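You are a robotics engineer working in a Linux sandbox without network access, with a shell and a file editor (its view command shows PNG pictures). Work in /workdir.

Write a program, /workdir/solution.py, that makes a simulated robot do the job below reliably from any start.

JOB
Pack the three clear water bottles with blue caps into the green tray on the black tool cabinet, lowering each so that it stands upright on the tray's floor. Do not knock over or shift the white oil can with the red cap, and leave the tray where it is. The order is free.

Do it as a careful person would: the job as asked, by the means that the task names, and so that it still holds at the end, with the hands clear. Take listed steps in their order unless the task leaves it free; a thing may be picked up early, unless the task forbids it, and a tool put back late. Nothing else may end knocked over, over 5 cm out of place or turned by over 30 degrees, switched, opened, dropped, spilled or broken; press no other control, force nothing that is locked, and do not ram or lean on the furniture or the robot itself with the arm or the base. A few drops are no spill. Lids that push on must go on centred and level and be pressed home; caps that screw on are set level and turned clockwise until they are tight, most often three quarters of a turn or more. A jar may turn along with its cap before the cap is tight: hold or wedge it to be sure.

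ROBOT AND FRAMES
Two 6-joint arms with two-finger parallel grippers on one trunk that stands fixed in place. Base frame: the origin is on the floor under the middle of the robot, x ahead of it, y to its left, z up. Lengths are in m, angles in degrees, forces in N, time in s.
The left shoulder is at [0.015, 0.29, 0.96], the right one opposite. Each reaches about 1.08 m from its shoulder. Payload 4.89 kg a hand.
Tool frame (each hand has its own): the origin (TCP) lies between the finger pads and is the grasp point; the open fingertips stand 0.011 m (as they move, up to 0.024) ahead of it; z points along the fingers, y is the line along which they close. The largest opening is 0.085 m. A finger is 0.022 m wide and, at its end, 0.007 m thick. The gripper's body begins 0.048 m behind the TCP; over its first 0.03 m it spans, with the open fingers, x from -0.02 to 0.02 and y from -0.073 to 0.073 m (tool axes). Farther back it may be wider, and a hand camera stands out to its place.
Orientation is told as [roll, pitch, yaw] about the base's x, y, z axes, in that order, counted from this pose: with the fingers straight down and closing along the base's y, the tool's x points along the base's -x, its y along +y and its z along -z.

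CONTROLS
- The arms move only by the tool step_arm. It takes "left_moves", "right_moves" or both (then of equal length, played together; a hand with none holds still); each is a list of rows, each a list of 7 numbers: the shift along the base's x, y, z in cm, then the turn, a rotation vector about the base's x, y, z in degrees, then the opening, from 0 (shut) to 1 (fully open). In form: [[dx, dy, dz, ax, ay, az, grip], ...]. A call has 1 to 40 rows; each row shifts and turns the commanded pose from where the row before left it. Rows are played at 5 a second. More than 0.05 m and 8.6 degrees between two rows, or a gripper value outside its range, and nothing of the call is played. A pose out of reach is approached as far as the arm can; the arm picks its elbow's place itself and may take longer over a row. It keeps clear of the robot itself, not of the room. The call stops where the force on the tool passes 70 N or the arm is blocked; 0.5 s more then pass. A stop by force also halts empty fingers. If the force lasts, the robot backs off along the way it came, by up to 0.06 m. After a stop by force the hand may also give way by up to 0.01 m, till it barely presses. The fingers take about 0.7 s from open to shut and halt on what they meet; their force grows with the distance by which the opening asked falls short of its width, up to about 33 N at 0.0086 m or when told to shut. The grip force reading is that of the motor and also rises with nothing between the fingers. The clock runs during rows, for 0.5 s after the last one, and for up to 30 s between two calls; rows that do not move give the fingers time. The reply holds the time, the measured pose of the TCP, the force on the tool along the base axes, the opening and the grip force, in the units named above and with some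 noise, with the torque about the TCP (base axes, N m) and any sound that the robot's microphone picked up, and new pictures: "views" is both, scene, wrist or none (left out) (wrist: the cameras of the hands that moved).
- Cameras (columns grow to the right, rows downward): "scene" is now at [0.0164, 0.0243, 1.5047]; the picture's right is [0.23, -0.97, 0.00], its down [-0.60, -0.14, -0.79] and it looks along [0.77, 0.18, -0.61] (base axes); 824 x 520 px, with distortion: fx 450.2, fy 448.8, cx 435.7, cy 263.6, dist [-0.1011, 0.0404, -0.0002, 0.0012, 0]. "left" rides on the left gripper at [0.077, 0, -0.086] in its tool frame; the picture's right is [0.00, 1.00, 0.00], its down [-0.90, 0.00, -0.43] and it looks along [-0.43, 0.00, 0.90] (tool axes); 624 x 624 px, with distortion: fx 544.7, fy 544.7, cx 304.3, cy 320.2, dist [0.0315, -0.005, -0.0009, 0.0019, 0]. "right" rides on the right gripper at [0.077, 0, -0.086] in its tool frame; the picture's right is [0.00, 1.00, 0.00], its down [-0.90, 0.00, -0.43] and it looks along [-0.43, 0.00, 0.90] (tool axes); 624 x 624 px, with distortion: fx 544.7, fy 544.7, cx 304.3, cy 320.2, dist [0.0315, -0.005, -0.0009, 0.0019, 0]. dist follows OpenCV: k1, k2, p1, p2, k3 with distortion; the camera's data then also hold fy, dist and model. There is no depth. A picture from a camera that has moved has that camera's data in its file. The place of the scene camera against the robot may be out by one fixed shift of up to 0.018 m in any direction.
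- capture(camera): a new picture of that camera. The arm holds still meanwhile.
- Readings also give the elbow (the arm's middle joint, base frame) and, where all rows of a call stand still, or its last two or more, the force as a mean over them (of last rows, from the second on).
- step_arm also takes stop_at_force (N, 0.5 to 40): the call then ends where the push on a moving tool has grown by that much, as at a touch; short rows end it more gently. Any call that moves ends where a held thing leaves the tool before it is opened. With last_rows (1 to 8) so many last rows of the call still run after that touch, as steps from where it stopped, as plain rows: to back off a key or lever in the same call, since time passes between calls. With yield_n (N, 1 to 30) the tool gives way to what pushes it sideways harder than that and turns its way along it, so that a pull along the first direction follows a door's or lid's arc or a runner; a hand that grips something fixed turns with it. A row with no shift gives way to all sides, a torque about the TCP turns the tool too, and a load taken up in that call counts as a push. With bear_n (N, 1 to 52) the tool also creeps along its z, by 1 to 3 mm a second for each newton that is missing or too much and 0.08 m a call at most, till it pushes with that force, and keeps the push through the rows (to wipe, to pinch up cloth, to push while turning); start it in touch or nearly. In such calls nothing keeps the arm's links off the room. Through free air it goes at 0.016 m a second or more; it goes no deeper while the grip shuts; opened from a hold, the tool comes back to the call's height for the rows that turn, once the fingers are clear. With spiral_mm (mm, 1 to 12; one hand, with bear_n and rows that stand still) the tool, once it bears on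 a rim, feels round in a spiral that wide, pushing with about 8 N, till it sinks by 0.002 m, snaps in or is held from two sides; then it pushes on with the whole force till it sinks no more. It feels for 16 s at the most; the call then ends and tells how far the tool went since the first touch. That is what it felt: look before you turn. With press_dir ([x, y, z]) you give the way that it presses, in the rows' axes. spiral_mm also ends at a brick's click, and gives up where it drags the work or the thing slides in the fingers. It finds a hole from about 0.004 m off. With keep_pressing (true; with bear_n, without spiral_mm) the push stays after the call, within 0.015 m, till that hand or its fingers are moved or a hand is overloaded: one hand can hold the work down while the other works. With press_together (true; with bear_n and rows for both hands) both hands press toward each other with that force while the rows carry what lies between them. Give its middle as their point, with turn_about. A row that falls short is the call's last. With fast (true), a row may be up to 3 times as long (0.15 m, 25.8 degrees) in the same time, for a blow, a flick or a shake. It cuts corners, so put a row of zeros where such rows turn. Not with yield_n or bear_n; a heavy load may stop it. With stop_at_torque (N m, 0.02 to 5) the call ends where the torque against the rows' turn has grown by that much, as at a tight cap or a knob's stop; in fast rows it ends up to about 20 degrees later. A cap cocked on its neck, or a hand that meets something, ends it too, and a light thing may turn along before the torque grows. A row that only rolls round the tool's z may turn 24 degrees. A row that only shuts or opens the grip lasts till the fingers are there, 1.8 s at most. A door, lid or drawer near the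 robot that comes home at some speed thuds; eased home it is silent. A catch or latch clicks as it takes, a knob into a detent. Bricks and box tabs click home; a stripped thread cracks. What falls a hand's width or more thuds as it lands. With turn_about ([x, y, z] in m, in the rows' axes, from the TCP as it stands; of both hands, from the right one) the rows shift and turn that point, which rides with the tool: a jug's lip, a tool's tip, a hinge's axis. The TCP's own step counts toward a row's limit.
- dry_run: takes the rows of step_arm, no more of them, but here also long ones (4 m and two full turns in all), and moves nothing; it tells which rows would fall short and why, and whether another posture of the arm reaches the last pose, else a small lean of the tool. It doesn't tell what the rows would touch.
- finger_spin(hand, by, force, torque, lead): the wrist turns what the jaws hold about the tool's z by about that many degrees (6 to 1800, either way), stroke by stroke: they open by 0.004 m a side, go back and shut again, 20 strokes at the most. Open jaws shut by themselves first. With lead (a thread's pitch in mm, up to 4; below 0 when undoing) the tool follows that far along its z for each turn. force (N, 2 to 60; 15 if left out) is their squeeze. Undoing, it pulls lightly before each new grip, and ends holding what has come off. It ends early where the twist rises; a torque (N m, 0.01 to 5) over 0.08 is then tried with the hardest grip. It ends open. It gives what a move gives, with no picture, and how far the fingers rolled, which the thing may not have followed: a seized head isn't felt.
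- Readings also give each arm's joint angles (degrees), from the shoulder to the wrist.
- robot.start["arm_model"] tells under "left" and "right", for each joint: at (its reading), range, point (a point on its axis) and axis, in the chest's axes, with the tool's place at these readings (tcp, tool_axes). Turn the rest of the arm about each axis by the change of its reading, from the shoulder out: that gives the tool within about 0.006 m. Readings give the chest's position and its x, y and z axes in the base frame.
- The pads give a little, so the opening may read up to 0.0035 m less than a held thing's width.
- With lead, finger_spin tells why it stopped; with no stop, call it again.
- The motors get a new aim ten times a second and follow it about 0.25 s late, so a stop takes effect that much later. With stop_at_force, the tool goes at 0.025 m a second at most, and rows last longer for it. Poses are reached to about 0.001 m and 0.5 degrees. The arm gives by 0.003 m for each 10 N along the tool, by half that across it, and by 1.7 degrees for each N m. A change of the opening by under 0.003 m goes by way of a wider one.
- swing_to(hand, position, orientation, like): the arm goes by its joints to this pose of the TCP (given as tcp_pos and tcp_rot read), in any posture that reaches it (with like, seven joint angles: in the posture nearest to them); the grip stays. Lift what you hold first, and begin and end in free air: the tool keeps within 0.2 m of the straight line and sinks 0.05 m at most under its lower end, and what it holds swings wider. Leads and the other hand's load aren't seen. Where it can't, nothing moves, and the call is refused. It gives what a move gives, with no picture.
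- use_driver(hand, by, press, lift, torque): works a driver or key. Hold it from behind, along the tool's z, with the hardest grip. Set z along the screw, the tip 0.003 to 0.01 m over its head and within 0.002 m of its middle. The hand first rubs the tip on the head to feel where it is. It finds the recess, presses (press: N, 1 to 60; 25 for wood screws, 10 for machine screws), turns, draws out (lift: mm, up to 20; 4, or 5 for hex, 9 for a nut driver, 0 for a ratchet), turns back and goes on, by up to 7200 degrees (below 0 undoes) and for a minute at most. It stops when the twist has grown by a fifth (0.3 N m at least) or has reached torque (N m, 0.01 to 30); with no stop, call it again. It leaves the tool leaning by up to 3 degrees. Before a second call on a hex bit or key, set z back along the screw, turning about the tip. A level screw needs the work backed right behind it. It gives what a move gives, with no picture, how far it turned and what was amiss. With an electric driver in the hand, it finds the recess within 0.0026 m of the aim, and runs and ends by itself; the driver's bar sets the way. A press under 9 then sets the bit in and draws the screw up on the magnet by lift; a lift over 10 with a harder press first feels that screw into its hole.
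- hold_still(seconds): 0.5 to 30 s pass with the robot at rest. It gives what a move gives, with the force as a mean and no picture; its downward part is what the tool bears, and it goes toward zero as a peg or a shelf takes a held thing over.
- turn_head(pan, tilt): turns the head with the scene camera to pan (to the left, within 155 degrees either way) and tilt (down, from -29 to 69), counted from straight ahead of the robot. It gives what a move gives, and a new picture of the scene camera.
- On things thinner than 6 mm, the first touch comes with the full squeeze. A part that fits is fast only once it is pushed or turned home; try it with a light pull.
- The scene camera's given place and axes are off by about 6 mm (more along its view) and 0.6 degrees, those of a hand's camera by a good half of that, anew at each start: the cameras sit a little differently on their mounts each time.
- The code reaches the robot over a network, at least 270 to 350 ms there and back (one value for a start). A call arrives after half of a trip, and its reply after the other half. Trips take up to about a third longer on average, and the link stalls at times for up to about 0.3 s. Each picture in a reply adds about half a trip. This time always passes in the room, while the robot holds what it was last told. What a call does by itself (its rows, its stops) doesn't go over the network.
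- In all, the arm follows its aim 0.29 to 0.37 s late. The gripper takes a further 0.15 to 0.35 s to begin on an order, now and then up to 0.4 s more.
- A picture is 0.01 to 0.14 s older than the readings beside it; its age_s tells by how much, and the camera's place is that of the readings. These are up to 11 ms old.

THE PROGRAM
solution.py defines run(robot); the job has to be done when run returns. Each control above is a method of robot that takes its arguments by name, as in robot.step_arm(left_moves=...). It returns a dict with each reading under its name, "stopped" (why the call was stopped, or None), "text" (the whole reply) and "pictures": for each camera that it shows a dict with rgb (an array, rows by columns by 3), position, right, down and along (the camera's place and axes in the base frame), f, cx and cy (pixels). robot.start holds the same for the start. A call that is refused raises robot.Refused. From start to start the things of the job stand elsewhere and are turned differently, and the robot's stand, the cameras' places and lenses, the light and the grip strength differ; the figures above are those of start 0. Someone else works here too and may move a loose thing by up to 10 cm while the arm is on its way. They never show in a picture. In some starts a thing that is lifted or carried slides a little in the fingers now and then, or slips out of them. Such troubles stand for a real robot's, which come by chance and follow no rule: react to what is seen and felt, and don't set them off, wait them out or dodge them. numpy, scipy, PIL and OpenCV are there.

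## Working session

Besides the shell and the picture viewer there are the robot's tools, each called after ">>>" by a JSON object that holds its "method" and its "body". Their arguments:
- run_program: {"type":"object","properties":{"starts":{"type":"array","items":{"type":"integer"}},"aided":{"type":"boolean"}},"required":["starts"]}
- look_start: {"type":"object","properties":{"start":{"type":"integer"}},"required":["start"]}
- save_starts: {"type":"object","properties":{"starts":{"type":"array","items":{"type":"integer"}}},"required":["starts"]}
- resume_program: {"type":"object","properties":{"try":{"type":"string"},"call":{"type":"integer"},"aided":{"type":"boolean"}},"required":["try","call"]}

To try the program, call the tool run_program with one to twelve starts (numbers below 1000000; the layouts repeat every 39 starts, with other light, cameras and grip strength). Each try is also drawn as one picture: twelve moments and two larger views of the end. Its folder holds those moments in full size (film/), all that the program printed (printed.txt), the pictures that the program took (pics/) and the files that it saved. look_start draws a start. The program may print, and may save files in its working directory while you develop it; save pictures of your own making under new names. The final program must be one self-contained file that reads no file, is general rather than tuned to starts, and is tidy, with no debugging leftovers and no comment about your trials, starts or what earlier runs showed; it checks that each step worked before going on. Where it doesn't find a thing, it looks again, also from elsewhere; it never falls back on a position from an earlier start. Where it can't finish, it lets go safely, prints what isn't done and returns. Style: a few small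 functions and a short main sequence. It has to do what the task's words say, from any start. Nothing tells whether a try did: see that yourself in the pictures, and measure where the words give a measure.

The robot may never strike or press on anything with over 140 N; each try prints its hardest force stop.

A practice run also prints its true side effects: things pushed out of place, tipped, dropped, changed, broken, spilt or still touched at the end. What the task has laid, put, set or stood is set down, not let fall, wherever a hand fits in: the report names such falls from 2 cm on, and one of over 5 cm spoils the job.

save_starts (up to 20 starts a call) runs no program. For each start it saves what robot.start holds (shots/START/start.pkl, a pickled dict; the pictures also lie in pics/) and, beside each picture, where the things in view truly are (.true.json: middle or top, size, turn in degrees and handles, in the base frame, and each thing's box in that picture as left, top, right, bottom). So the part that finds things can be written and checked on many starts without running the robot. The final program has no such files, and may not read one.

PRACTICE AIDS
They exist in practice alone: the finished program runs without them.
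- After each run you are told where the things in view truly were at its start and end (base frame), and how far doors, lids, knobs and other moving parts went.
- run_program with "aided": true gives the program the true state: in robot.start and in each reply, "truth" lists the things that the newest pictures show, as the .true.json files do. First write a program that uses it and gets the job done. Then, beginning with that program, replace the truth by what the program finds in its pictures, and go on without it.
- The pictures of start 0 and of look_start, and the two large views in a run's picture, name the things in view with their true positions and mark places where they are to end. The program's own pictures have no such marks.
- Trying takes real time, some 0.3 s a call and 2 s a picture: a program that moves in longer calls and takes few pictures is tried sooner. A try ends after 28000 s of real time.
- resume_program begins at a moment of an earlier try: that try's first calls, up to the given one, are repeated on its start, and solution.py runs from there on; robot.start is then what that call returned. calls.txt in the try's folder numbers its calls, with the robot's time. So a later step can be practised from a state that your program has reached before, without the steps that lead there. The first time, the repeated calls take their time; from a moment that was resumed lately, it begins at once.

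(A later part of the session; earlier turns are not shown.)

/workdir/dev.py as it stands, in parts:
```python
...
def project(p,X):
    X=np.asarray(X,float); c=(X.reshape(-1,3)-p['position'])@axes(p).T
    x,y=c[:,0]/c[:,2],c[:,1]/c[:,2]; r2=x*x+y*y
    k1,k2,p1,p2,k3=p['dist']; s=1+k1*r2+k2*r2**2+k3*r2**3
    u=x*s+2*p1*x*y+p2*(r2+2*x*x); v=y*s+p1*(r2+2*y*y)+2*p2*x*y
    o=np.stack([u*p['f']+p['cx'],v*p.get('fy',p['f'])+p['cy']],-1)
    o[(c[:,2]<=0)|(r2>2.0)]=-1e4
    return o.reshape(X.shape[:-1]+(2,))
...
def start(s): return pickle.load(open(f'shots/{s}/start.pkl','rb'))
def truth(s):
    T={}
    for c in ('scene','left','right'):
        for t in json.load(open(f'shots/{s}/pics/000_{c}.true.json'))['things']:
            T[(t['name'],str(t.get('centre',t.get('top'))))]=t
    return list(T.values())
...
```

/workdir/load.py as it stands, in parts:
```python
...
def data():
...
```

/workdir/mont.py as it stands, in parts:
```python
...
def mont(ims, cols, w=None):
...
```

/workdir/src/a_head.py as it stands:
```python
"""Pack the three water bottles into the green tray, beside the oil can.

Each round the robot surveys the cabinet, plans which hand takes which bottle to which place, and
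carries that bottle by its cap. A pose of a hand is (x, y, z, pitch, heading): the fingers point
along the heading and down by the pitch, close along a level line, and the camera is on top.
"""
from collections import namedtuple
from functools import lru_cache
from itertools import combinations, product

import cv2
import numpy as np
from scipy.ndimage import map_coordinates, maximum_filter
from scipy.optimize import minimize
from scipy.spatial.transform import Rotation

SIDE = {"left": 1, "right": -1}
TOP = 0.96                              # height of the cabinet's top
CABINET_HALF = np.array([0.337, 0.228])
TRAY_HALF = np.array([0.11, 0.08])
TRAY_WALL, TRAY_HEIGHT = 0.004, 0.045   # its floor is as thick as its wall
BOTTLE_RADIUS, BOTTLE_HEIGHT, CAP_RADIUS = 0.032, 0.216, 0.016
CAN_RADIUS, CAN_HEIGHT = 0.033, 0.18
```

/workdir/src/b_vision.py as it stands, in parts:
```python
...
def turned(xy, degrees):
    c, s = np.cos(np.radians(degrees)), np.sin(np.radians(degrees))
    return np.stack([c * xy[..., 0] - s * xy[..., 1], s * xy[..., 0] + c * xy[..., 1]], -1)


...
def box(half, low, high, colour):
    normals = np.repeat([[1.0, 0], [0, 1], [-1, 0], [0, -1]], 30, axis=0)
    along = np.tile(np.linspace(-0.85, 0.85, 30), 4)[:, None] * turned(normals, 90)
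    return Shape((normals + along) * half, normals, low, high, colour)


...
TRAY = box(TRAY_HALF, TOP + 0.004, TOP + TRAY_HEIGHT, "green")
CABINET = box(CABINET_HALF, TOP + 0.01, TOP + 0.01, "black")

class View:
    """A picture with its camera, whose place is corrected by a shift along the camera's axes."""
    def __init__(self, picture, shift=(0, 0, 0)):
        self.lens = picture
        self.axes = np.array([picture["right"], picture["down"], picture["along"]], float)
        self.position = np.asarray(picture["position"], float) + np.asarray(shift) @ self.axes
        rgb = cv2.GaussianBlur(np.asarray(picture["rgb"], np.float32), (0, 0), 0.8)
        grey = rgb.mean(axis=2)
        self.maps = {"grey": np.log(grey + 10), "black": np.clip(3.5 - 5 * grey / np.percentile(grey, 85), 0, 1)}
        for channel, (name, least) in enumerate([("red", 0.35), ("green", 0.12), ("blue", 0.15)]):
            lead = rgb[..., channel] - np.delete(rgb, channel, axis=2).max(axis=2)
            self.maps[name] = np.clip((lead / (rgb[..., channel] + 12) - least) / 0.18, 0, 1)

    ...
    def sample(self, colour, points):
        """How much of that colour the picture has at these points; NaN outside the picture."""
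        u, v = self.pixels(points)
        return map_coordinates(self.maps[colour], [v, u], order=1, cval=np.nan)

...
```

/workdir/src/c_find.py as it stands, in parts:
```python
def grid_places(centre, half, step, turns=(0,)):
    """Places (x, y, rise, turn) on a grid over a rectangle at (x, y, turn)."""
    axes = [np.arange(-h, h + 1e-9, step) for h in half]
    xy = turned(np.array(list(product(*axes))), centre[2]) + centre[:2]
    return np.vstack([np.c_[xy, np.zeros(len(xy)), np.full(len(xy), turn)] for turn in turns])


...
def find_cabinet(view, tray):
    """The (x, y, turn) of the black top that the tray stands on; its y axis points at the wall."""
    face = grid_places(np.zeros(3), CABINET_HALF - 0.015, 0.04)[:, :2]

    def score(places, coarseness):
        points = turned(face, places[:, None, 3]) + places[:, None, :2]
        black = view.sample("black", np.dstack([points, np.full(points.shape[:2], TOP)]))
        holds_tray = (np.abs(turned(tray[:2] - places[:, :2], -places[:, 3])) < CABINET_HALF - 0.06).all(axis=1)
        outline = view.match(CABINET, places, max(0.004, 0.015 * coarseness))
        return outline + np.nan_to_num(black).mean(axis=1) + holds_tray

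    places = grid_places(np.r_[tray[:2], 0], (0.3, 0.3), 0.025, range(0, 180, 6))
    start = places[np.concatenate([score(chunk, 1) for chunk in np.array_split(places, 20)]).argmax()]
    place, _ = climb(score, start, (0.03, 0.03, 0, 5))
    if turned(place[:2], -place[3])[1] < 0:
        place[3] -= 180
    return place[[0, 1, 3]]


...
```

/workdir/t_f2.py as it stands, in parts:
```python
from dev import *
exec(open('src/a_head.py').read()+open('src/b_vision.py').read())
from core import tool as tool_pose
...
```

```bash
cd /workdir && cat src/e_arm.py src/g_hand.py exp2.py
```

```text
# ---------------------------------------------------------------- the arm and its clearance

Scene = namedtuple("Scene", "cabinet tray can bottles")
UPPER_ARM, FOREARM, WRIST_LINK, HAND_LENGTH = 0.425, 0.392, 0.1, 0.242
TOOL_ASIDE, FOREARM_ASIDE, UPPER_ARM_ASIDE = 0.134, 0.007, 0.138
GRASP_HEIGHT = 0.201                    # of the tool point above a bottle's foot
NARROW = 0.62                           # an opening that just clears the cap


def tool_pose(reading, hand):
    """The measured tool point and the tool's axes (as columns)."""
    turn = Rotation.from_euler("xyz", reading[hand + "_tcp_rot"], degrees=True).as_matrix()
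    return np.array(reading[hand + "_tcp_pos"], float), turn @ np.diag([-1.0, 1.0, -1.0])


def tool_axes(poses):
    pitch, heading = np.radians(poses[..., 3]), np.radians(poses[..., 4])
    x = np.stack([np.sin(pitch) * np.cos(heading), np.sin(pitch) * np.sin(heading), np.cos(pitch)], -1)
    z = np.stack([np.cos(pitch) * np.cos(heading), np.cos(pitch) * np.sin(heading), -np.sin(pitch)], -1)
    return np.stack([x, np.cross(z, x), z], -1)


def shoulder(hand):
    return np.array([0.06, 0.42 * SIDE[hand], 0.96])


def hand_spheres(opening):
    """Spheres (x, y, z, radius) round the gripper and its camera, in the tool's axes."""
    pad = 0.0425 * opening
    half = np.array([[0, pad + 0.007, 0.006, 0.012], [0, pad + 0.008, -0.012, 0.013],
                     [0, pad + 0.015, -0.034, 0.017], [0, 0.03 + pad / 2, -0.06, 0.023],
                     [0, 0.035, -0.085, 0.024], [-0.046, 0.008, -0.097, 0.02], [-0.046, 0.008, -0.114, 0.02]])
    middle = [[0, 0, -0.072, 0.027], [0, 0, -0.115, 0.042], [0, 0, -0.155, 0.044], [0, 0, -0.2, 0.046],
              [0, 0, -0.24, 0.05], [0, 0, -0.275, 0.052], [0.077, 0, -0.09, 0.035]]
    return np.vstack([half, half * (1, -1, 1, 1), middle])


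def arm_shape(hand, poses, opening):
    """Sphere centres and radii of the whole arm, and the room left to its reach and joint limits."""
    side, axes = SIDE[hand], tool_axes(poses)
    wrist = poses[:, :3] - HAND_LENGTH * axes[..., 2] - shoulder(hand)
    span = np.hypot(wrist[:, 0], wrist[:, 1])
    swing = np.arctan2(wrist[:, 1], wrist[:, 0]) + side * np.arcsin(np.minimum(TOOL_ASIDE / span, 1))
    ahead = np.c_[np.cos(swing), np.sin(swing), 0 * swing]
    inward = side * np.c_[np.sin(swing), -np.cos(swing), 0 * swing]
    link = side * np.cross(inward, axes[..., 2])
    link /= np.linalg.norm(link, axis=1, keepdims=True)
    knuckle = wrist - WRIST_LINK * link
    out, up = (knuckle * ahead).sum(1), knuckle[:, 2]
    reach = np.hypot(out, up)
    lean = np.arctan2(out, up) - np.arccos(np.clip(
        (reach ** 2 + UPPER_ARM ** 2 - FOREARM ** 2) / (2 * reach * UPPER_ARM), -1, 1))
    elbow = UPPER_ARM * (np.sin(lean)[:, None] * ahead + np.cos(lean)[:, None] * (0, 0, 1))
    near, far = elbow + FOREARM_ASIDE * inward, knuckle - (TOOL_ASIDE - FOREARM_ASIDE) * inward
    arm = [(knuckle + 0.03 * link, 0.05), (knuckle - 0.02 * link, 0.052), ((knuckle + far) / 2, 0.05),
           (far - 0.02 * inward, 0.055), (elbow + UPPER_ARM_ASIDE * inward, 0.08)]
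    arm += [(near + (far - near) * k / 8, 0.066 - 0.002 * k) for k in range(8)]
    spheres = hand_spheres(opening)
    centres = np.concatenate([poses[:, None, :3] + spheres[:, :3] @ axes.transpose(0, 2, 1),
                              np.stack([centre for centre, _ in arm], 1) + shoulder(hand)], 1)
    roll = np.degrees(-side * np.arctan2((axes[..., 1] * link).sum(1), -(axes[..., 0] * link).sum(1)))
    room = np.min([2 * (UPPER_ARM + FOREARM - 0.002 - reach), reach - 0.2, span - TOOL_ASIDE - 0.02,
                   0.004 * (175 - (roll + 90) % 360 + 90),
                   0.3 * (0.92 - np.abs((axes[..., 2] * inward).sum(1)))], axis=0)
    return centres, np.r_[spheres[:, 3], [radius for _, radius in arm]], room


def outside(sideways, upward):
    """Signed distance to a solid, from the signed distances to two of its bounds."""
    return np.hypot(np.maximum(sideways, 0), np.maximum(upward, 0)) + np.minimum(np.maximum(sideways, upward), 0)


def off_box(xy, place, half):
    local = np.abs(turned(xy - place[:2], -place[2])) - half
    return outside(local[..., 0], local[..., 1])


def off_things(points, scene, girth=0.0):
    """Distance from points (or from level discs of that girth) to the tray, the can and the bottles."""
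    xy, z = points[..., :2], points[..., 2] - TOP
    gaps = [outside(off_box(xy, scene.tray, TRAY_HALF) - girth, z - TRAY_HEIGHT),
            outside(np.linalg.norm(xy - scene.can, axis=-1) - girth - CAN_RADIUS, z - CAN_HEIGHT)]
    for bottle in scene.bottles:
        apart = np.linalg.norm(xy - bottle, axis=-1) - girth
        gaps += [outside(apart - BOTTLE_RADIUS, z - 0.16), outside(apart - CAP_RADIUS, z - BOTTLE_HEIGHT - TRAY_WALL)]
    return np.min(gaps, axis=0)


def clearance(hand, poses, scene, opening=1.0, hanging=None):
    """The least room at each pose; hanging is how far a carried bottle's foot is below the tool point."""
    centres, radii, room = arm_shape(hand, poses, opening)
    wall = CABINET_HALF[1] - turned(centres[..., :2] - scene.cabinet[:2], -scene.cabinet[2])[..., 1]
    trunk = np.linalg.norm(centres[..., :2], axis=-1) - 0.12
    other_arm = np.linalg.norm(centres - PARK[hand][:3] * (1, -1, 1), axis=-1) - 0.12
    gaps = np.min([off_things(centres, scene), centres[..., 2] - TOP - 0.012, wall, trunk, other_arm], axis=0)
    room = np.minimum(room, (gaps - radii).min(axis=1))
    if hanging is None:
        return room
    feet = poses[:, :3] - (0, 0, hanging)
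    over_top = -off_box(feet[:, :2], scene.cabinet, CABINET_HALF)
    return np.min([room, off_things(feet, scene, BOTTLE_RADIUS), over_top], axis=0)


# ---------------------------------------------------------------- paths

PARK = {hand: np.array([0.44, 0.40 * side, 1.47, 50, -8 * side]) for hand, side in SIDE.items()}
WEIGHTS = np.array([1, 1, 1, 0.004, 0.004])     # metres of travel that a unit of each coordinate counts as
LEAST_ROOM = 0.004


def crowding(room):
    """A cost that grows as the room shrinks, and steeply once there is too little."""
    return (0.02 / np.clip(room, LEAST_ROOM, 0.06)) ** 2 + 3000 * np.maximum(LEAST_ROOM - room, 0)


def along(corners, step):
    """Poses on the straight lines through the corners, at most a step apart."""
    legs = [np.linspace(a, b, 2 + int(np.linalg.norm((b - a) * WEIGHTS) / step))[1:]
            for a, b in zip(corners, corners[1:])]
    return np.vstack([corners[0], *legs])


def route(start, goal, room_at, spread, lowest=0.0, lift_cost=0.0):
    """A short, roomy path between two poses, bred from random ones with three corners; or None."""
    random = np.random.default_rng(0)
    line = np.linspace(start, goal, 5)
    least = min(LEAST_ROOM, room_at(line[[0, -1]]).min() - 0.001)

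    def cost(paths):
        poses = np.linspace(paths[:, :-1], paths[:, 1:], 10, axis=2)
        each = 1 + crowding(room_at(poses.reshape(-1, 5))).reshape(poses.shape[:3])
        each += lift_cost * (poses[..., 2] - lowest)
        return (each.mean(2) * (0.01 + np.linalg.norm(np.diff(paths, axis=1) * WEIGHTS, axis=2))).sum(1)

    for boldness in (0.5, 1, 2):
        paths = line[None]
        for generation in range(16):
            young = paths[random.integers(len(paths), size=60 if generation else 200)]
            shifts = random.normal(size=(len(young), 3, 5)) + random.normal(size=(len(young), 1, 5))
            young[:, 1:-1] += shifts * spread * boldness * 0.85 ** generation * random.random((len(young), 1, 1))
            young[:, 1:-1, 2] = np.maximum(young[:, 1:-1, 2], lowest)
            paths = np.vstack([paths, young])
            paths = paths[np.argsort(cost(paths))[:10]]
        path = along(paths[0], 0.004)
        if room_at(path).min() >= least:
            return path
    return None


# ---------------------------------------------------------------- moving the hands

class Trouble(Exception):
    """A step did not go as planned."""


class Hand:
    """One arm with its gripper and camera; it keeps track of the pose that was last commanded."""

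    def __init__(self, robot, name):
        self.robot, self.name, self.reading, self.opening = robot, name, robot.start, 1.0
        self.pose = np.array([0, 0, 0, 90, -180.0 * SIDE[name]])
        self.resync()

    def resync(self):
        """Take the measured pose as the commanded one, as is needed after a stop."""
        self.position, self.axes = tool_pose(self.reading, self.name)
        heading = np.degrees(np.arctan2(self.axes[0, 1], -self.axes[1, 1]))
        pitch = np.degrees(np.arctan2(-self.axes[2, 2], self.axes[2, 0]))
        self.pose = np.r_[self.position, pitch, self.pose[4] + (heading - self.pose[4] + 180) % 360 - 180]

    def play(self, poses, **options):
        """Go through the poses, one to a row; returns why the motion stopped early, if it did."""
        for first in range(0, len(poses), 40):
            rows = []
            for self.pose in np.array(poses[first:first + 40]):
                axes = tool_axes(self.pose)
                turn = Rotation.from_matrix(axes @ self.axes.T).as_rotvec(degrees=True)
                rows.append([*(100 * (self.pose[:3] - self.position)).tolist(), *turn.tolist(), self.opening])
                self.position, self.axes = self.pose[:3], axes
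            self.reading = self.robot.step_arm(**{self.name + "_moves": rows}, **options)
            if self.reading["stopped"]:
                self.resync()
                return self.reading["stopped"]
        return None

    def follow(self, path, top_step=0.045, room=np.inf):
        """Follow a dense path: gently at both ends, and slowly where there is little room."""
        length = np.r_[0, np.cumsum(np.linalg.norm(np.diff(path, axis=0) * WEIGHTS * (1, 1, 1, 1.5, 1.5), axis=1))]
        limit = np.clip(0.7 * room * np.ones(len(path)), 0.006, top_step)
        limit[[0, -1]] = 0.005
        step = np.sqrt(limit ** 2 + 0.25 * top_step * np.abs(length - length[:, None])).min(axis=1)
        rows = np.r_[0, np.cumsum(np.diff(length) / step[1:])]
        times = np.r_[np.linspace(0, rows[-1], int(rows[-1]) + 2)[1:], rows[-1], rows[-1]]
        stopped = self.play(np.array([np.interp(times, rows, column) for column in path.T]).T)
        if stopped:
            raise Trouble(f"the {self.name} hand {stopped}")

    def straight(self, *poses, top_step=0.02):
        self.follow(along([self.pose, *poses], 0.004), top_step)

    def travel(self, goal, scene):
        """Take the empty hand to the goal by a free path."""
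        def room_at(poses):
            return clearance(self.name, poses, scene, self.opening)

        path = route(self.pose, goal, room_at, np.array([0.06, 0.06, 0.06, 8, 12]))
        if path is None:
            raise Trouble(f"no free path for the {self.name} hand")
        self.follow(path, room=room_at(path))

    def picture(self):
        return self.robot.capture(camera=self.name)["pictures"][self.name]

import pickle
def viewpoints(name, target, scene, height, away, pitch):
    headings = SIDE[name] * np.arange(-130, 40, 5.0)
    xy = target - turned(np.array([away, 0]), headings)
    poses = np.c_[xy, np.full(len(xy), height), np.full(len(xy), pitch), headings]
    return poses[clearance(name, poses, scene) > 0.03]

def run(robot):
    log=[]
    def keep(tag,cam):
        r=robot.capture(camera=cam); r=dict(r); r['pictures']={cam:{k:v for k,v in r['pictures'][cam].items()}}; log.append((tag,cam,r)); return r
    hands={n:Hand(robot,n) for n in SIDE}
    for n,h in hands.items():
        h.straight(h.pose+(0,0,.08,0,0),PARK[n],top_step=.045); print(h.reading[n+'_tcp_pos'],h.reading[n+'_joint angles'])
    r=keep('park','scene')
    T=r['truth']['things'] if isinstance(r['truth'],dict) else r['truth']
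    tr=[t for t in T if 'tray' in t['name']]
    tray=np.r_[tr[0].get('centre',tr[0].get('top'))[:2],tr[0]['yaw']] if tr else find_tray(View(r['pictures']['scene']))[0]
    B=[np.array(t['centre'][:2]) for t in T if t['name']=='water bottle']
    cab=np.array([.76,.09,-45]) if tray[1]>-.2 else np.array([.62,-.5,-90])
    scene=Scene(cab,tray,tray[:2]+turned(np.array([-.06,-.03]),tray[2]),B)
    for n,h in hands.items():
        keep('park',n)
        far=viewpoints(n,tray[:2],scene,1.36,.36,32); near=viewpoints(n,tray[:2],scene,1.27,.2,40)
        print(n,far[:,4],near[:,4])
        if len(far): h.travel(far[0],scene); keep('far',n); print(h.pose,h.reading[n+'_tcp_pos'],h.reading[n+'_tcp_rot'])
        if len(near): h.travel(near[-1],scene); keep('near',n); print(h.pose,h.reading[n+'_tcp_pos'],h.reading[n+'_tcp_rot'])
        h.travel(PARK[n],scene)
    pickle.dump(log,open('log.pkl','wb'))
```

```bash
cd /workdir && cat dev.py load.py mont.py t_g.py; ls runs; ls runs/005_start3; cat shots/0/pics/*scene*.true.json | head -c 3000
```

```text
import numpy as np, cv2, json, pickle, glob, os
from mont import mont
def axes(p): return np.array([p['right'],p['down'],p['along']],float)
def K(p): return np.array([[p['f'],0,p['cx']],[0,p.get('fy',p['f']),p['cy']],[0,0,1.]])
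def project(p,X):
    X=np.asarray(X,float); c=(X.reshape(-1,3)-p['position'])@axes(p).T
    x,y=c[:,0]/c[:,2],c[:,1]/c[:,2]; r2=x*x+y*y
    k1,k2,p1,p2,k3=p['dist']; s=1+k1*r2+k2*r2**2+k3*r2**3
    u=x*s+2*p1*x*y+p2*(r2+2*x*x); v=y*s+p1*(r2+2*y*y)+2*p2*x*y
    o=np.stack([u*p['f']+p['cx'],v*p.get('fy',p['f'])+p['cy']],-1)
    o[(c[:,2]<=0)|(r2>2.0)]=-1e4
    return o.reshape(X.shape[:-1]+(2,))
def rays(p,uv):
    n=cv2.undistortPoints(np.asarray(uv,float).reshape(-1,1,2),K(p),np.array(p['dist'],float)).reshape(-1,2)
    return np.c_[n,np.ones(len(n))]@axes(p)
def onplane(p,uv,z):
    d=rays(p,uv); return p['position']+d*((z-p['position'][2])/d[:,2])[:,None]
def start(s): return pickle.load(open(f'shots/{s}/start.pkl','rb'))
def truth(s):
    T={}
    for c in ('scene','left','right'):
        for t in json.load(open(f'shots/{s}/pics/000_{c}.true.json'))['things']:
            T[(t['name'],str(t.get('centre',t.get('top'))))]=t
    return list(T.values())
def topview(p,z,x0=0,x1=1.4,y0=-1,y1=.8,res=.004):
    xs=np.arange(x1,x0,-res); ys=np.arange(y1,y0,-res)
    X=np.stack(np.broadcast_arrays(xs[:,None],ys[None,:],z),-1)
    uv=project(p,X).astype(np.float32)
    return cv2.remap(np.ascontiguousarray(p['rgb'][...,::-1]),uv[...,0],uv[...,1],cv2.INTER_LINEAR)
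def loadpic(f):
    p=json.load(open(f[:-4]+'.json')); p={k:(np.array(v) if isinstance(v,list) else v) for k,v in p.items()}
    p['rgb']=cv2.imread(f)[...,::-1].copy(); return p
from dev import *
import time
np.set_printoptions(suppress=True,linewidth=200,precision=2)
def data():
    for f in sorted(glob.glob('runs/00[45]_*/log.pkl')):
        s=int(f.split('start')[1].split('/')[0]); L=pickle.load(open(f,'rb'))
        T=[t for _,_,r in L for t in r['truth']]
        tr=[t for t in T if 'tray' in t['name']][0]
        tray=np.r_[tr.get('centre',tr.get('top'))[:2],tr['yaw']]
        can=np.array([t for t in T if 'oil' in t['name']][0]['centre'][:2])
        B=np.array(list({tuple(t['centre'][:2]) for t in T if t['name']=='water bottle'}))
        yield s,L,tray,can,B
import sys, cv2, numpy as np
def mont(ims, cols, w=None):
    out=[]
    for im in ims:
        if isinstance(im,str):
            n=im; im=cv2.imread(im)
        if w: im=cv2.resize(im,(w,int(im.shape[0]*w/im.shape[1])),interpolation=cv2.INTER_AREA)
        out.append(im)
    h=max(i.shape[0] for i in out); ww=max(i.shape[1] for i in out)
    rows=(len(out)+cols-1)//cols
    M=np.zeros((rows*h,cols*ww,3),np.uint8)
    for k,i in enumerate(out):
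        M[k//cols*h:k//cols*h+i.shape[0],k%cols*ww:k%cols*ww+i.shape[1]]=i
    return M
if __name__=='__main__':
    cv2.imwrite(sys.argv[1],mont(sys.argv[4:],int(sys.argv[2]),int(sys.argv[3])))
from load import *
exec(''.join(open('src/'+f).read() for f in('a_head.py','b_vision.py','c_find.py','e_arm.py')))
ims=[]
for s,L,tray,can,B in data():
    p=L[0][2]['pictures']['scene']; v=View(p); t0=time.time()
    tr,a=find_tray(v); cab=find_cabinet(v,tr); cn,c=find_can([v],tr); caps=find_caps([v],cab)
    print(s,cab,'tray %.2f'%a,(tr-tray)*[1000,1000,1],'can %.2f'%c,' '.join(('%.2f'%sh)+('*' if np.linalg.norm(B-x,axis=1).min()<.05 else '') for x,sh in caps),'%.1fs'%(time.time()-t0))
    im=p['rgb'][...,::-1].copy()
    for pl,half,z in((cab,CABINET_HALF,.97),(tr,TRAY_HALF,1.005)):
        P=turned(np.array([[-1,-1],[1,-1],[1,1],[-1,1]])*half,pl[2])+pl[:2]
        cv2.polylines(im,[project(p,np.c_[P,[z]*4]).round().astype(np.int32)],True,(0,255,255),1)
    u,w=project(p,np.r_[cab[:2],1]).astype(int); ims.append(im[max(w-130,0):w+150,u-200:u+200])
cv2.imwrite('v/a.png',mont(ims,6,320))
003_start0
004_start1
004_start6
005_start12
005_start16
005_start22
005_start29
005_start3
005_start33
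005_start36
005_start38
005_start7
005_start8
calls.txt
film
film.png
log.pkl
pics
printed.txt
solution.py
{"time_s": 0.0, "things": [{"name": "water bottle", "centre": [0.87, -0.153, 1.066], "size": [0.064, 0.064, 0.213], "yaw": -34.0, "tilt": 0, "foot_top_z": [0.96, 1.173], "box": [599, 150, 648, 244]}, {"name": "pass tray", "top": [0.824, 0.124, 0.964], "size": [0.2, 0.14], "yaw": -128.0}, {"name": "water bottle", "centre": [0.562, 0.278, 1.066], "size": [0.064, 0.064, 0.213], "yaw": 47.0, "tilt": 0, "foot_top_z": [0.96, 1.173], "box": [352, 200, 395, 310]}, {"name": "water bottle", "centre": [0.665, 0.225, 1.066], "size": [0.064, 0.064, 0.213], "yaw": 45.0, "tilt": 0, "foot_top_z": [0.96, 1.173], "box": [402, 175, 438, 278]}, {"name": "penetrating oil can", "centre": [0.837, 0.19, 1.045], "size": [0.066, 0.066, 0.162], "yaw": -128.0, "tilt": 0, "foot_top_z": [0.964, 1.125], "box": [442, 172, 474, 230]}, {"name": "lid", "centre": [0.562, 0.278, 1.17], "size": [0.032, 0.032, 0.013], "yaw": 47.0, "tilt": 0, "foot_top_z": [1.163, 1.176], "box": [357, 188, 378, 205]}]}
```

```bash
cd /workdir && python3 - <<'E'
from load import *
ims=[]
for s,L,tray,can,B in data():
    p=L[0][2]['pictures']['scene']; ims.append(p['rgb'][...,::-1].copy())
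cv2.imwrite('v/a.png',mont(ims,3,640))
E
```

```text
(no output)
```

View /workdir/v/a.png

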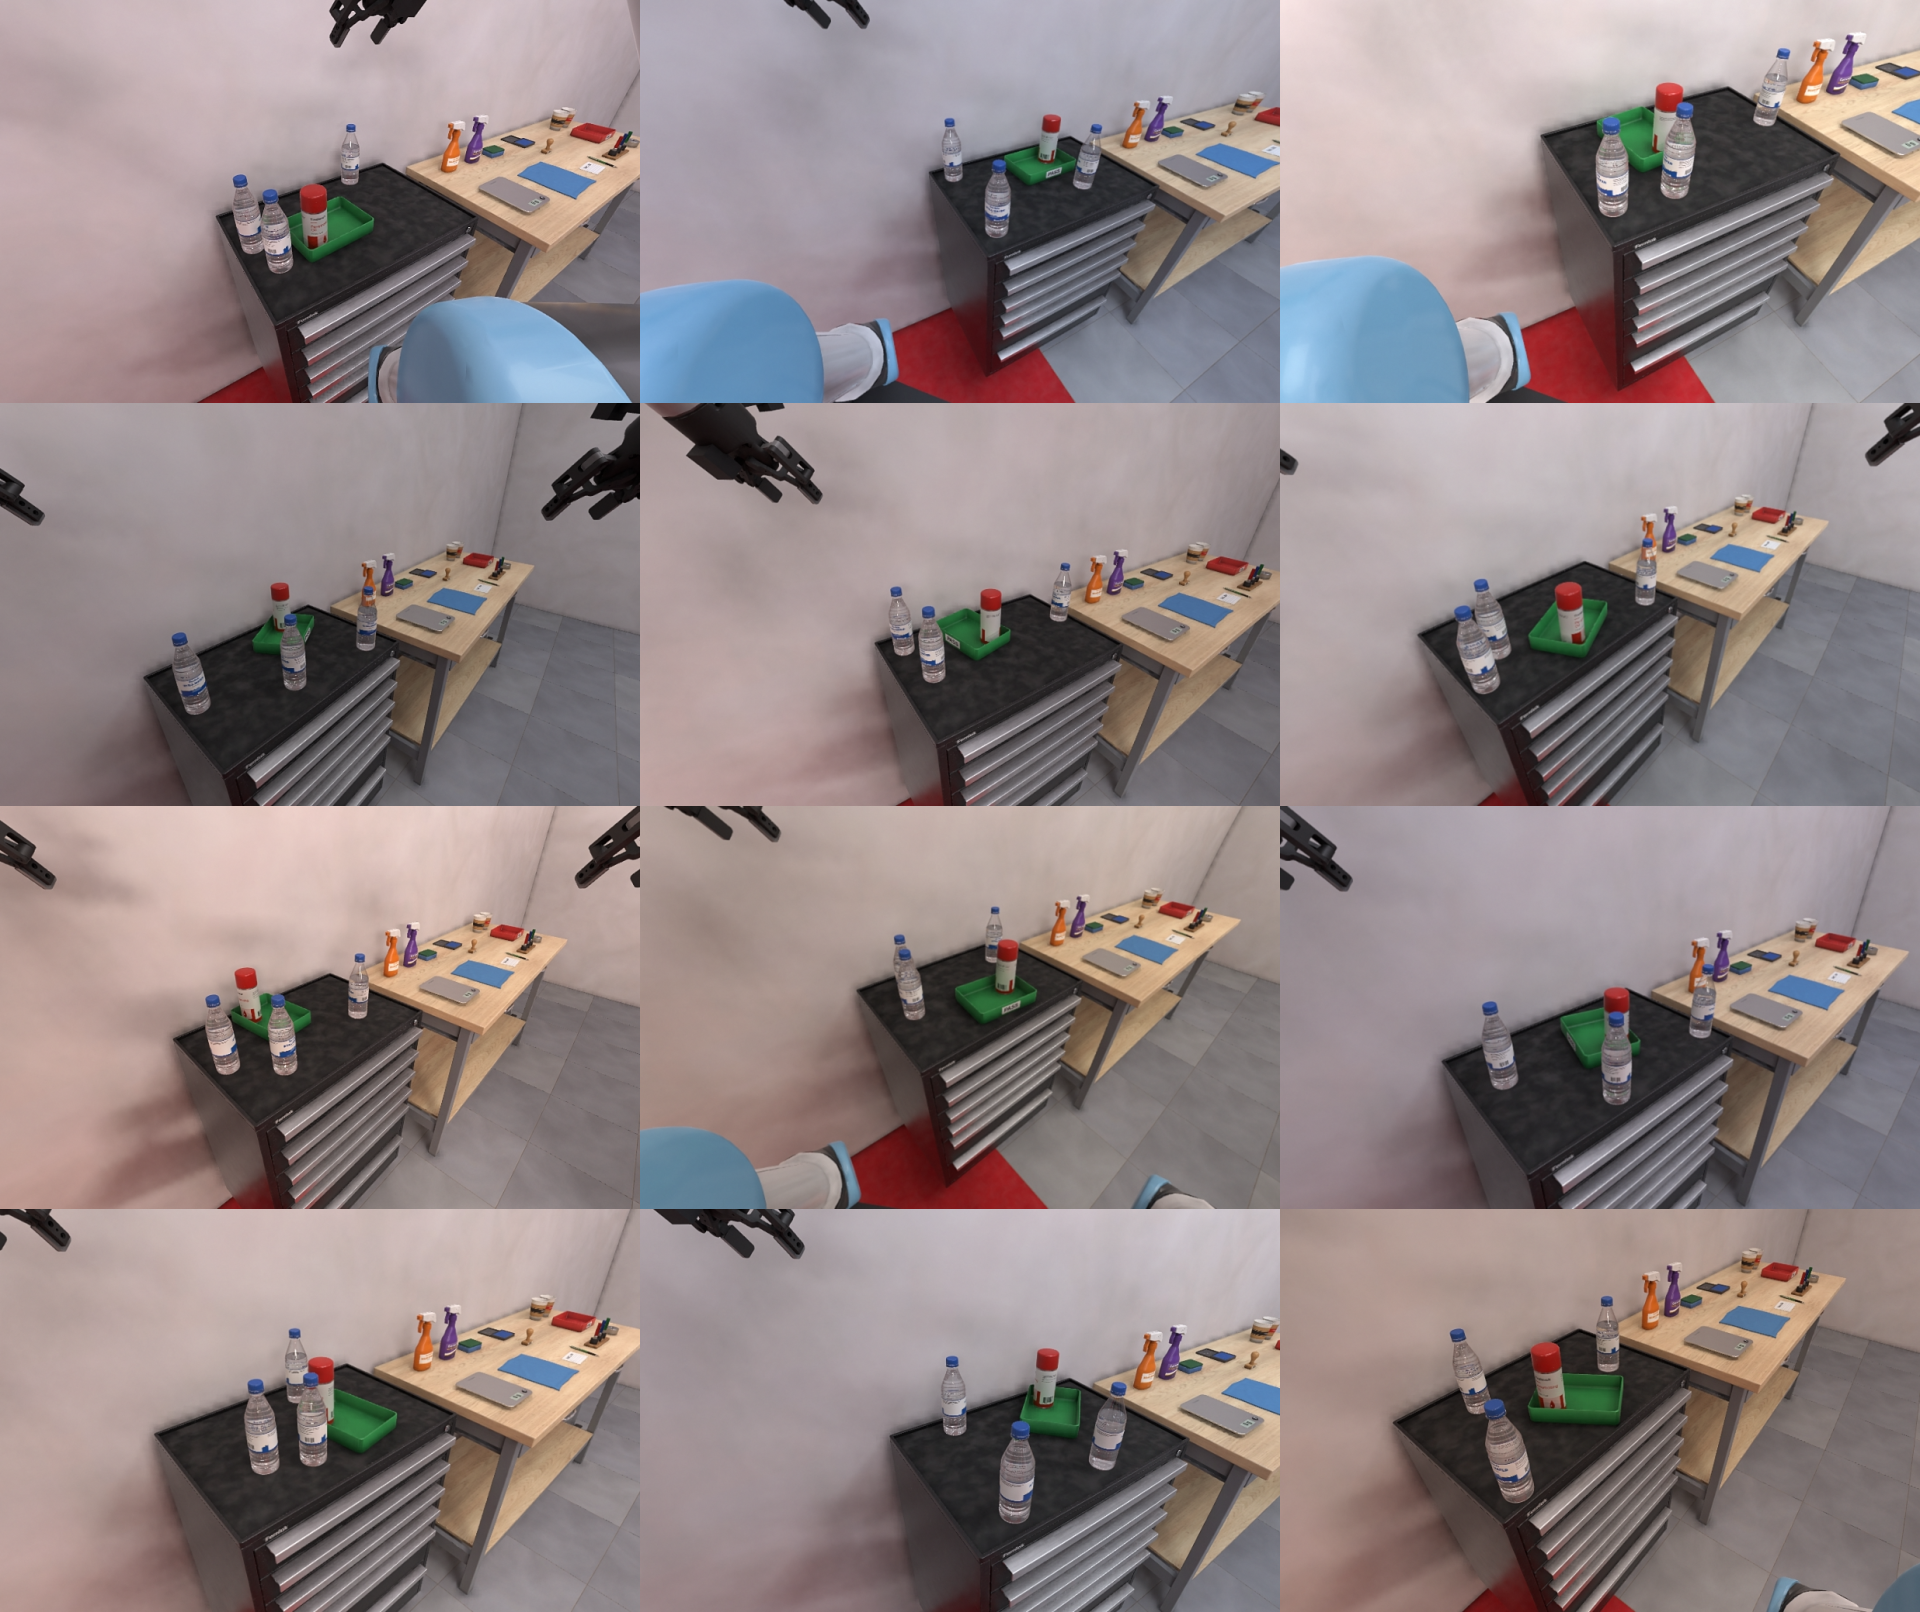

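```bash
cd /workdir && cat > t_h.py <<'E'
from load import *
exec(''.join(open('src/'+f).read() for f in('a_head.py','b_vision.py','c_find.py','e_arm.py')))
ims=[]
for s,L,tray,can,B in data():
    p=L[0][2]['pictures']['scene']; v=View(p)
    g=np.exp(v.maps['grey'])-10
    pl=grid_places(tray,(0.2,0.2),0.005)
    sh=np.exp(v.sample('grey',pl[:,:3]+(0,0,TOP)))-10
    d=np.nanpercentile(sh,[5,10,20,30]); print(s,d,np.percentile(g,85))
    r=(g+10)/(d[2]+10)
    im=cv2.applyColorMap(np.clip((r-.5)/2*255,0,255).astype(np.uint8),cv2.COLORMAP_JET)
    u,w=project(p,np.r_[tray[:2],1]).astype(int); ims.append(im[max(w-130,0):w+200,max(u-230,0):u+230])
cv2.imwrite('v/a.png',mont(ims,4,460))
E
python3 t_h.py
```

```text
1 [33.26 36.54 39.27 41.99] 189.18788
6 [28.86 32.81 38.58 41.59] 174.11807
12 [40.82 45.21 50.23 54.91] 209.94423
16 [22.16 27.81 30.73 32.7 ] 153.66087
22 [31.14 34.53 37.97 41.06] 170.38374
29 [32.5  34.75 37.89 40.27] 184.47768
3 [32.19 35.53 39.29 42.27] 193.1275
33 [26.86 31.03 35.49 38.5 ] 166.94984
36 [27.96 32.8  36.13 38.53] 169.08286
38 [35.35 37.76 41.49 44.57] 185.5139
7 [24.89 32.21 37.38 40.98] 181.62094
8 [28.23 32.26 35.89 38.66] 156.76526
```

View /workdir/v/a.png

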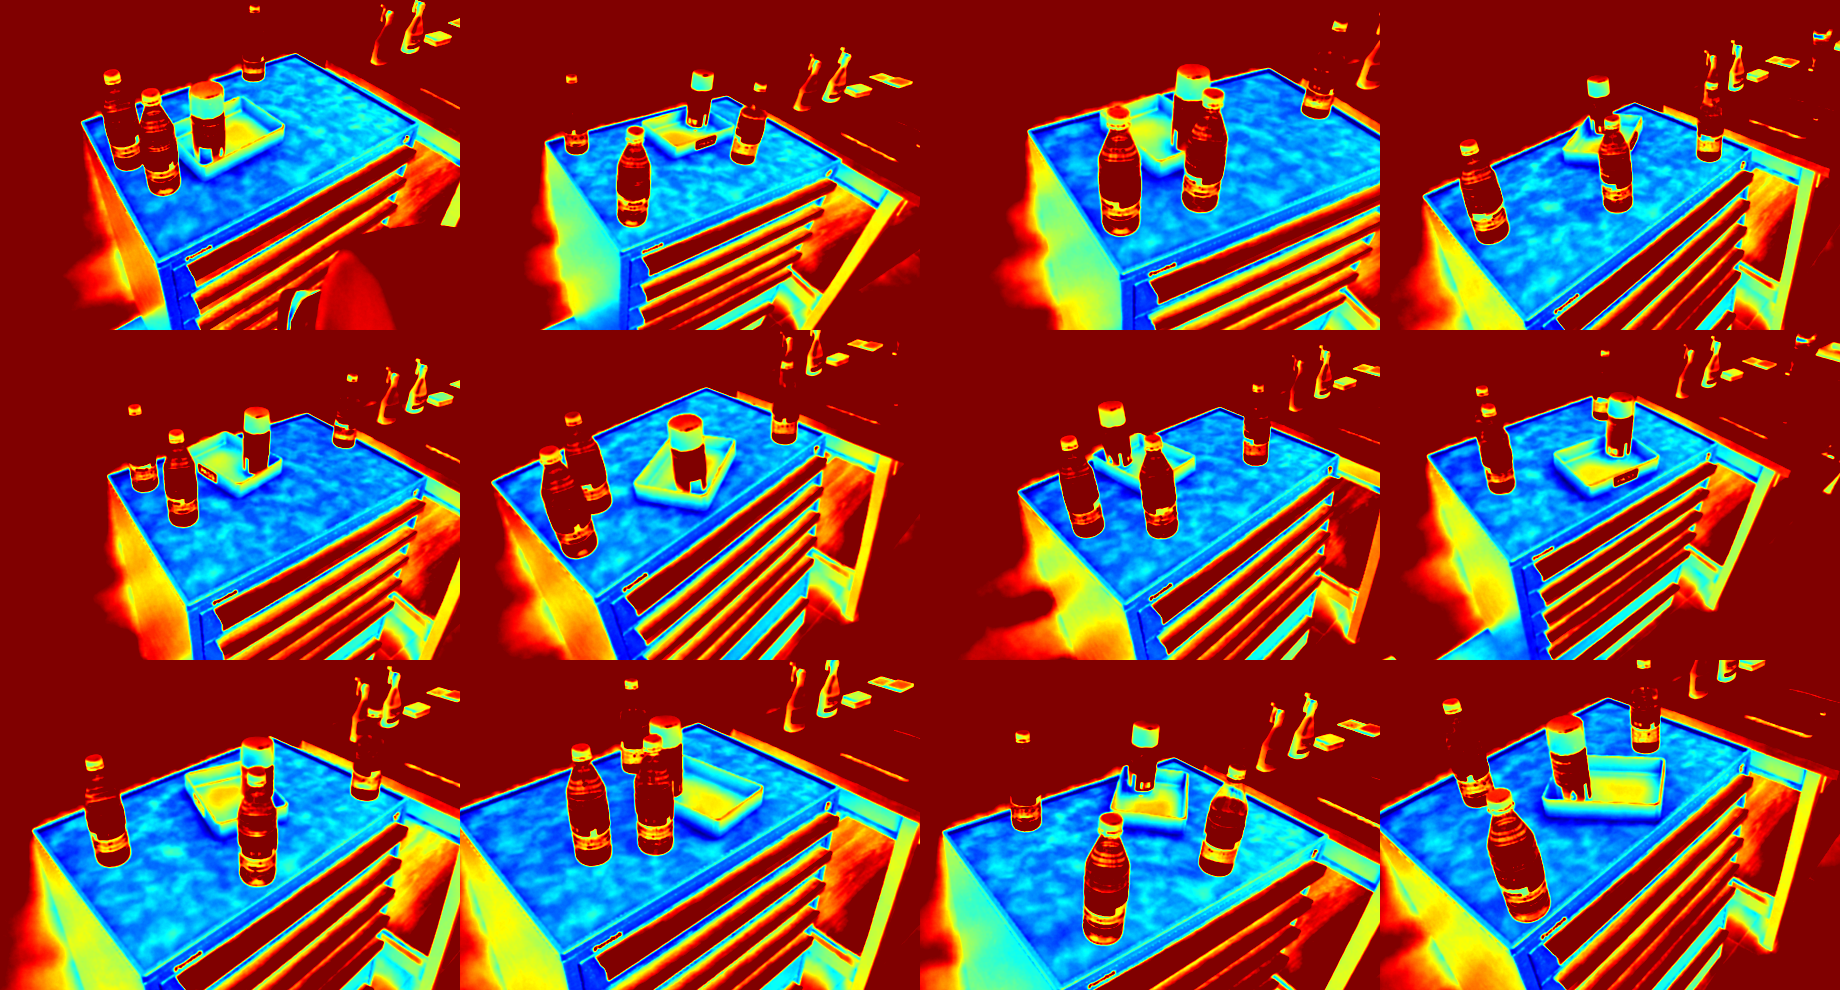

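```bash
cd /workdir && python3 - <<'E'
import re
s=open('src/b_vision.py').read()
s=s.replace('''        grey = rgb.mean(axis=2)
        self.maps = {"grey": np.log(grey + 10), "black": np.clip(3.5 - 5 * grey / np.percentile(grey, 85), 0, 1)}
''','''        self.maps = {"grey": np.log(rgb.mean(axis=2) + 10)}
''')
open('src/b_vision.py','w').write(s)
s=open('src/c_find.py').read()
s=s.replace('''    face = grid_places(np.zeros(3), CABINET_HALF - 0.015, 0.04)[:, :2]
''','''    shade = np.nanpercentile(view.sample("grey", grid_places(tray, (0.2, 0.2), 0.005)[:, :3] + (0, 0, TOP)), 20)
    view.maps["black"] = np.clip((shade + 0.55 - view.maps["grey"]) / 0.3, 0, 1)
    face = grid_places(np.zeros(3), CABINET_HALF - 0.015, 0.04)[:, :2]
''')
open('src/c_find.py','w').write(s)
E
python3 t_g.py
```

```text
1 [  0.58  -0.48 -89.53] tray 0.60 [ 10.63   7.5  179.28] can 0.88 0.97* 0.96* 0.85* 0.22 0.15 0.13 3.9s
6 [  0.86   0.04 -43.64] tray 0.51 [29.25 15.81  0.16] can 0.97 0.98* 0.99 0.81* 0.48 0.30 0.27 3.2s
12 [  0.81   0.07 -45.12] tray 0.30 [ -7.31  33.75 -38.81] can 0.85 0.95* 0.91* 0.81 0.17 0.14 0.09 3.5s
16 [  0.79   0.1  -44.72] tray 0.50 [-8.62 14.56 -2.09] can 0.94 0.94* 0.79* 0.47* 0.41 0.26 0.12 3.0s
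22 [  0.8    0.09 -45.5 ] tray 0.56 [19.81  3.69 -0.97] can 0.98 0.90* 0.86* 0.76* 0.35 0.32 0.26 3.3s
29 [  0.81   0.13 -44.27] tray 0.60 [ -8.06   7.88 180.66] can 0.84 0.97* 0.88* 0.69* 0.22 0.14 0.14 3.1s
3 [  0.84   0.07 -44.81] tray 0.56 [ 16.75  18.5  180.41] can 1.00 0.86* 0.78* 0.62* 0.21 0.20 0.23 2.8s
33 [  0.8    0.1  -44.81] tray 0.62 [15.81 13.31  0.38] can 0.98 0.74* 0.60* 0.49* 0.30 0.30 0.07 2.6s
36 [  0.79   0.08 -45.5 ] tray 0.44 [ 3.38 -5.56 -1.09] can 0.86 0.97* 0.95* 0.78* 0.17 0.11 0.07 2.8s
38 [  0.84   0.1  -45.19] tray 0.55 [ 18.38 -18.12 178.47] can 0.75 0.90* 0.90* 0.72* 0.19 0.11 0.03* 3.1s
7 [  0.79   0.01 -43.88] tray 0.54 [  -4.37   -5.69 -179.22] can 0.98 0.95* 0.95* 0.91* 0.25 0.26 0.19 2.7s
8 [  0.78   0.06 -44.03] tray 0.47 [ 32.     4.31 180.03] can 0.66 0.90* 0.86 0.74 0.19 0.14 0.13 2.8s
```

View /workdir/v/a.png

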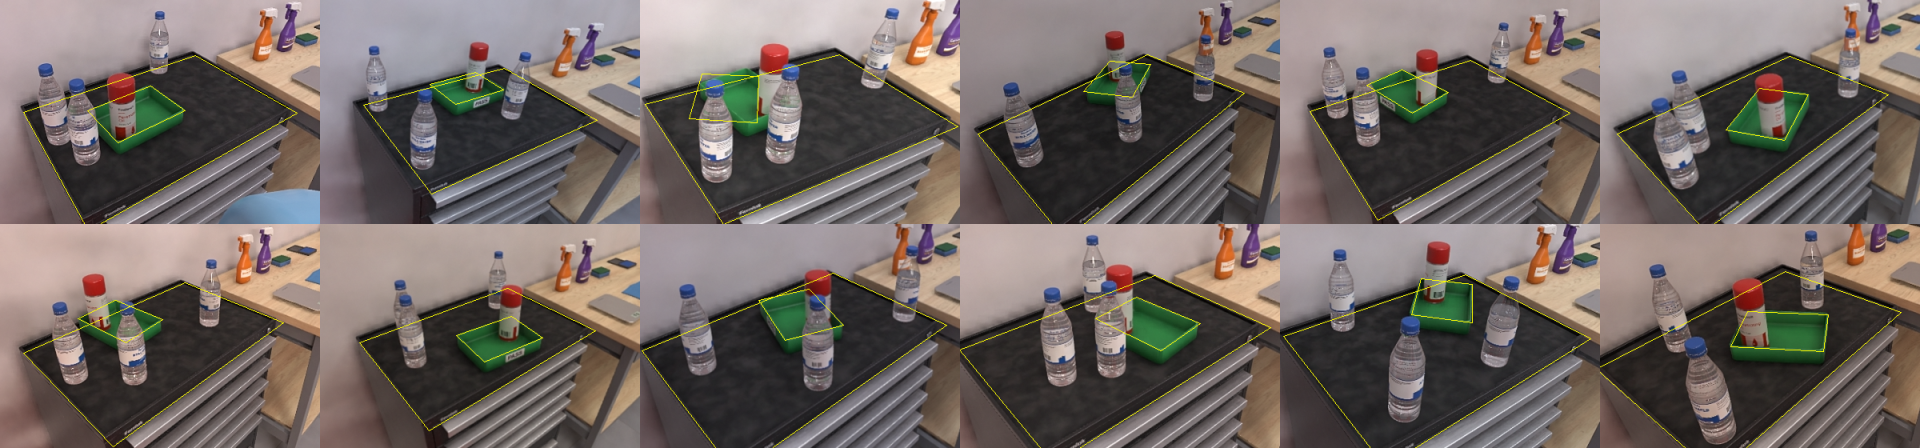

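```bash
cd /workdir && python3 - <<'E'
s=open('src/b_vision.py').read()
s=s.replace('CABINET = box(CABINET_HALF, TOP + 0.01, TOP + 0.01, "black")','CABINET = box(CABINET_HALF, TOP - 0.02, TOP + 0.01, "black")')
open('src/b_vision.py','w').write(s)
E
python3 t_g.py | cut -c1-30
cat > t_l.py <<'E'
from load import *
exec(''.join(open('src/'+f).read() for f in('a_head.py','b_vision.py','c_find.py','e_arm.py')))
out={}
for s in range(39):
    T=truth(s); tr=[t for t in T if 'tray' in t['name']]; B=np.array([t['centre'][:2] for t in T if t['name']=='water bottle'])
    can=[t['centre'][:2] for t in T if 'oil' in t['name']]
    v=View(start(s)['pictures']['scene'])
    if not tr or len(B)!=3: print(s,'incomplete',len(tr),len(B),len(can))
    if not tr: continue
    tray=np.r_[tr[0].get('centre',tr[0].get('top'))[:2],tr[0]['yaw']]
    cab=find_cabinet(v,tray); out[s]=(cab,tray,B)
    print(s,cab,'tray',turned(tray[:2]-cab[:2],-cab[2]),'B',turned(B-cab[:2],-cab[2]).round(2).tolist())
pickle.dump(out,open('layouts.pkl','wb'))
E
python3 t_l.py
```

```text
1 [  0.6   -0.49 -89.77] tray 
6 [  0.87   0.06 -43.95] tray 
12 [  0.83   0.08 -44.34] tray
16 [  0.8    0.11 -44.95] tray
22 [  0.82   0.1  -45.59] tray
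29 [  0.84   0.15 -44.56] tray
3 [  0.86   0.08 -44.41] tray 
33 [  0.82   0.11 -44.8 ] tray
36 [  0.81   0.09 -45.27] tray
38 [  0.86   0.12 -45.03] tray
7 [  0.8    0.02 -44.17] tray 
8 [  0.8    0.07 -44.11] tray 
0 [  0.78   0.05 -45.58] tray [-0.02  0.08] B [[0.21, -0.08], [-0.31, 0.0], [-0.2, 0.04]]
1 [  0.62  -0.49 -90.08] tray [-0.07 -0.04] B [[0.15, 0.17], [-0.24, -0.09], [-0.28, 0.02]]
2 [  0.77   0.07 -44.56] tray [-0.   -0.09] B [[0.17, -0.02], [-0.05, 0.05], [-0.16, 0.16]]
3 [  0.86   0.08 -44.89] tray [-0.07  0.08] B [[0.17, -0.09], [-0.17, -0.13], [-0.28, -0.02]]
4 [  0.8   0.1 -45.5] tray [-0.01  0.11] B [[0.29, -0.03], [-0.08, -0.14], [-0.21, 0.11]]
5 [  0.78   0.06 -44.66] tray [-0.11  0.03] B [[0.13, 0.07], [-0.08, -0.16], [-0.31, 0.07]]
6 [  0.87   0.06 -44.03] tray [0.02 0.07] B [[0.08, -0.1], [-0.3, -0.15], [-0.29, 0.16]]
7 [  0.8    0.02 -44.19] tray [0.11 0.1 ] B [[0.06, -0.14], [-0.22, -0.15], [-0.17, 0.19]]
8 [  0.8    0.07 -44.11] tray [-0.  -0.1] B [[0.19, -0.04], [-0.29, -0.2], [-0.17, 0.1]]
9 [  0.86   0.07 -44.19] tray [-0.06 -0.06] B [[0.24, -0.19], [-0.26, -0.03], [-0.25, 0.14]]
10 [  0.84   0.1  -44.88] tray [-0.02  0.06] B [[0.23, -0.18], [-0.16, -0.17], [-0.22, 0.11]]
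11 [  0.81   0.09 -44.88] tray [ 0.02 -0.06] B [[0.01, 0.18], [-0.28, -0.14], [-0.27, 0.12]]
12 [  0.83   0.08 -45.05] tray [-0.13  0.07] B [[0.26, 0.01], [-0.16, -0.13], [-0.31, -0.12]]
13 [  0.84   0.05 -44.95] tray [ 0.08 -0.  ] B [[0.26, -0.17], [-0.14, -0.09], [-0.08, 0.05]]
14 [  0.83   0.14 -44.5 ] tray [0.03 0.02] B [[0.2, -0.13], [-0.24, -0.14], [-0.2, 0.18]]
15 [  0.78   0.07 -44.64] tray [-0.01  0.05] B [[0.17, -0.17], [-0.28, -0.13], [-0.23, 0.14]]
16 incomplete 0 3 1
17 [  0.84   0.05 -44.33] tray [-0.02  0.11] B [[0.25, 0.04], [0.01, -0.09], [-0.24, -0.02]]
18 [  0.81   0.09 -45.73] tray [-0.03 -0.04] B [[0.08, 0.19], [-0.2, 0.01], [-0.18, 0.14]]
19 [  0.78   0.07 -44.72] tray [ 0.05 -0.05] B [[0.23, -0.14], [-0.24, -0.16], [-0.16, 0.06]]
20 [  0.78   0.04 -45.19] tray [0.02 0.07] B [[0.22, -0.06], [-0.3, -0.13], [-0.16, 0.14]]
21 [  0.8    0.11 -44.58] tray [-0.06  0.11] B [[0.19, -0.01], [-0.11, -0.17], [-0.23, -0.03]]
22 [  0.82   0.1  -45.58] tray [-0.06  0.09] B [[0.28, 0.03], [-0.25, -0.02], [-0.28, 0.14]]
23 [  0.83   0.1  -44.11] tray [-0.06 -0.1 ] B [[0.26, -0.14], [-0.31, -0.08], [-0.08, 0.16]]
24 [  0.88   0.09 -44.11] tray [0.  0.1] B [[-0.02, -0.13], [-0.26, -0.06], [-0.26, 0.15]]
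25 [  0.8    0.1  -44.66] tray [0.03 0.09] B [[0.22, -0.05], [-0.14, -0.13], [-0.24, 0.04]]
26 [  0.82   0.11 -44.64] tray [ 0.02 -0.09] B [[0.17, 0.1], [-0.12, -0.07], [-0.1, 0.13]]
27 [  0.85   0.07 -44.64] tray [-0.  0.] B [[0.29, -0.12], [0.02, -0.19], [-0.12, 0.16]]
28 incomplete 0 3 1
29 incomplete 0 3 1
30 [  0.83   0.03 -44.34] tray [-0.    0.05] B [[0.2, -0.12], [-0.05, -0.17], [-0.17, 0.15]]
31 [  0.78   0.08 -44.73] tray [-0.02 -0.03] B [[0.16, -0.02], [-0.21, -0.0], [-0.24, -0.12]]
32 incomplete 0 3 1
33 [  0.84   0.12 -44.64] tray [ 0.   -0.14] B [[0.19, 0.08], [-0.24, -0.03], [-0.21, 0.06]]
34 [  0.81   0.1  -44.64] tray [-0.04 -0.09] B [[0.04, 0.14], [-0.27, -0.16], [-0.13, 0.2]]
35 [  0.78   0.06 -44.02] tray [0.03 0.02] B [[0.19, 0.11], [-0.22, -0.02], [-0.19, 0.18]]
36 [  0.81   0.09 -45.27] tray [0.03 0.04] B [[0.28, -0.13], [-0.08, -0.16], [-0.25, 0.06]]
37 [  0.85   0.07 -44.64] tray [-0.09  0.11] B [[-0.01, -0.16], [-0.29, -0.03], [-0.15, -0.09]]
38 [  0.86   0.12 -45.03] tray [ 0.05 -0.05] B [[0.04, 0.15], [-0.1, -0.1], [-0.2, -0.05]]
```

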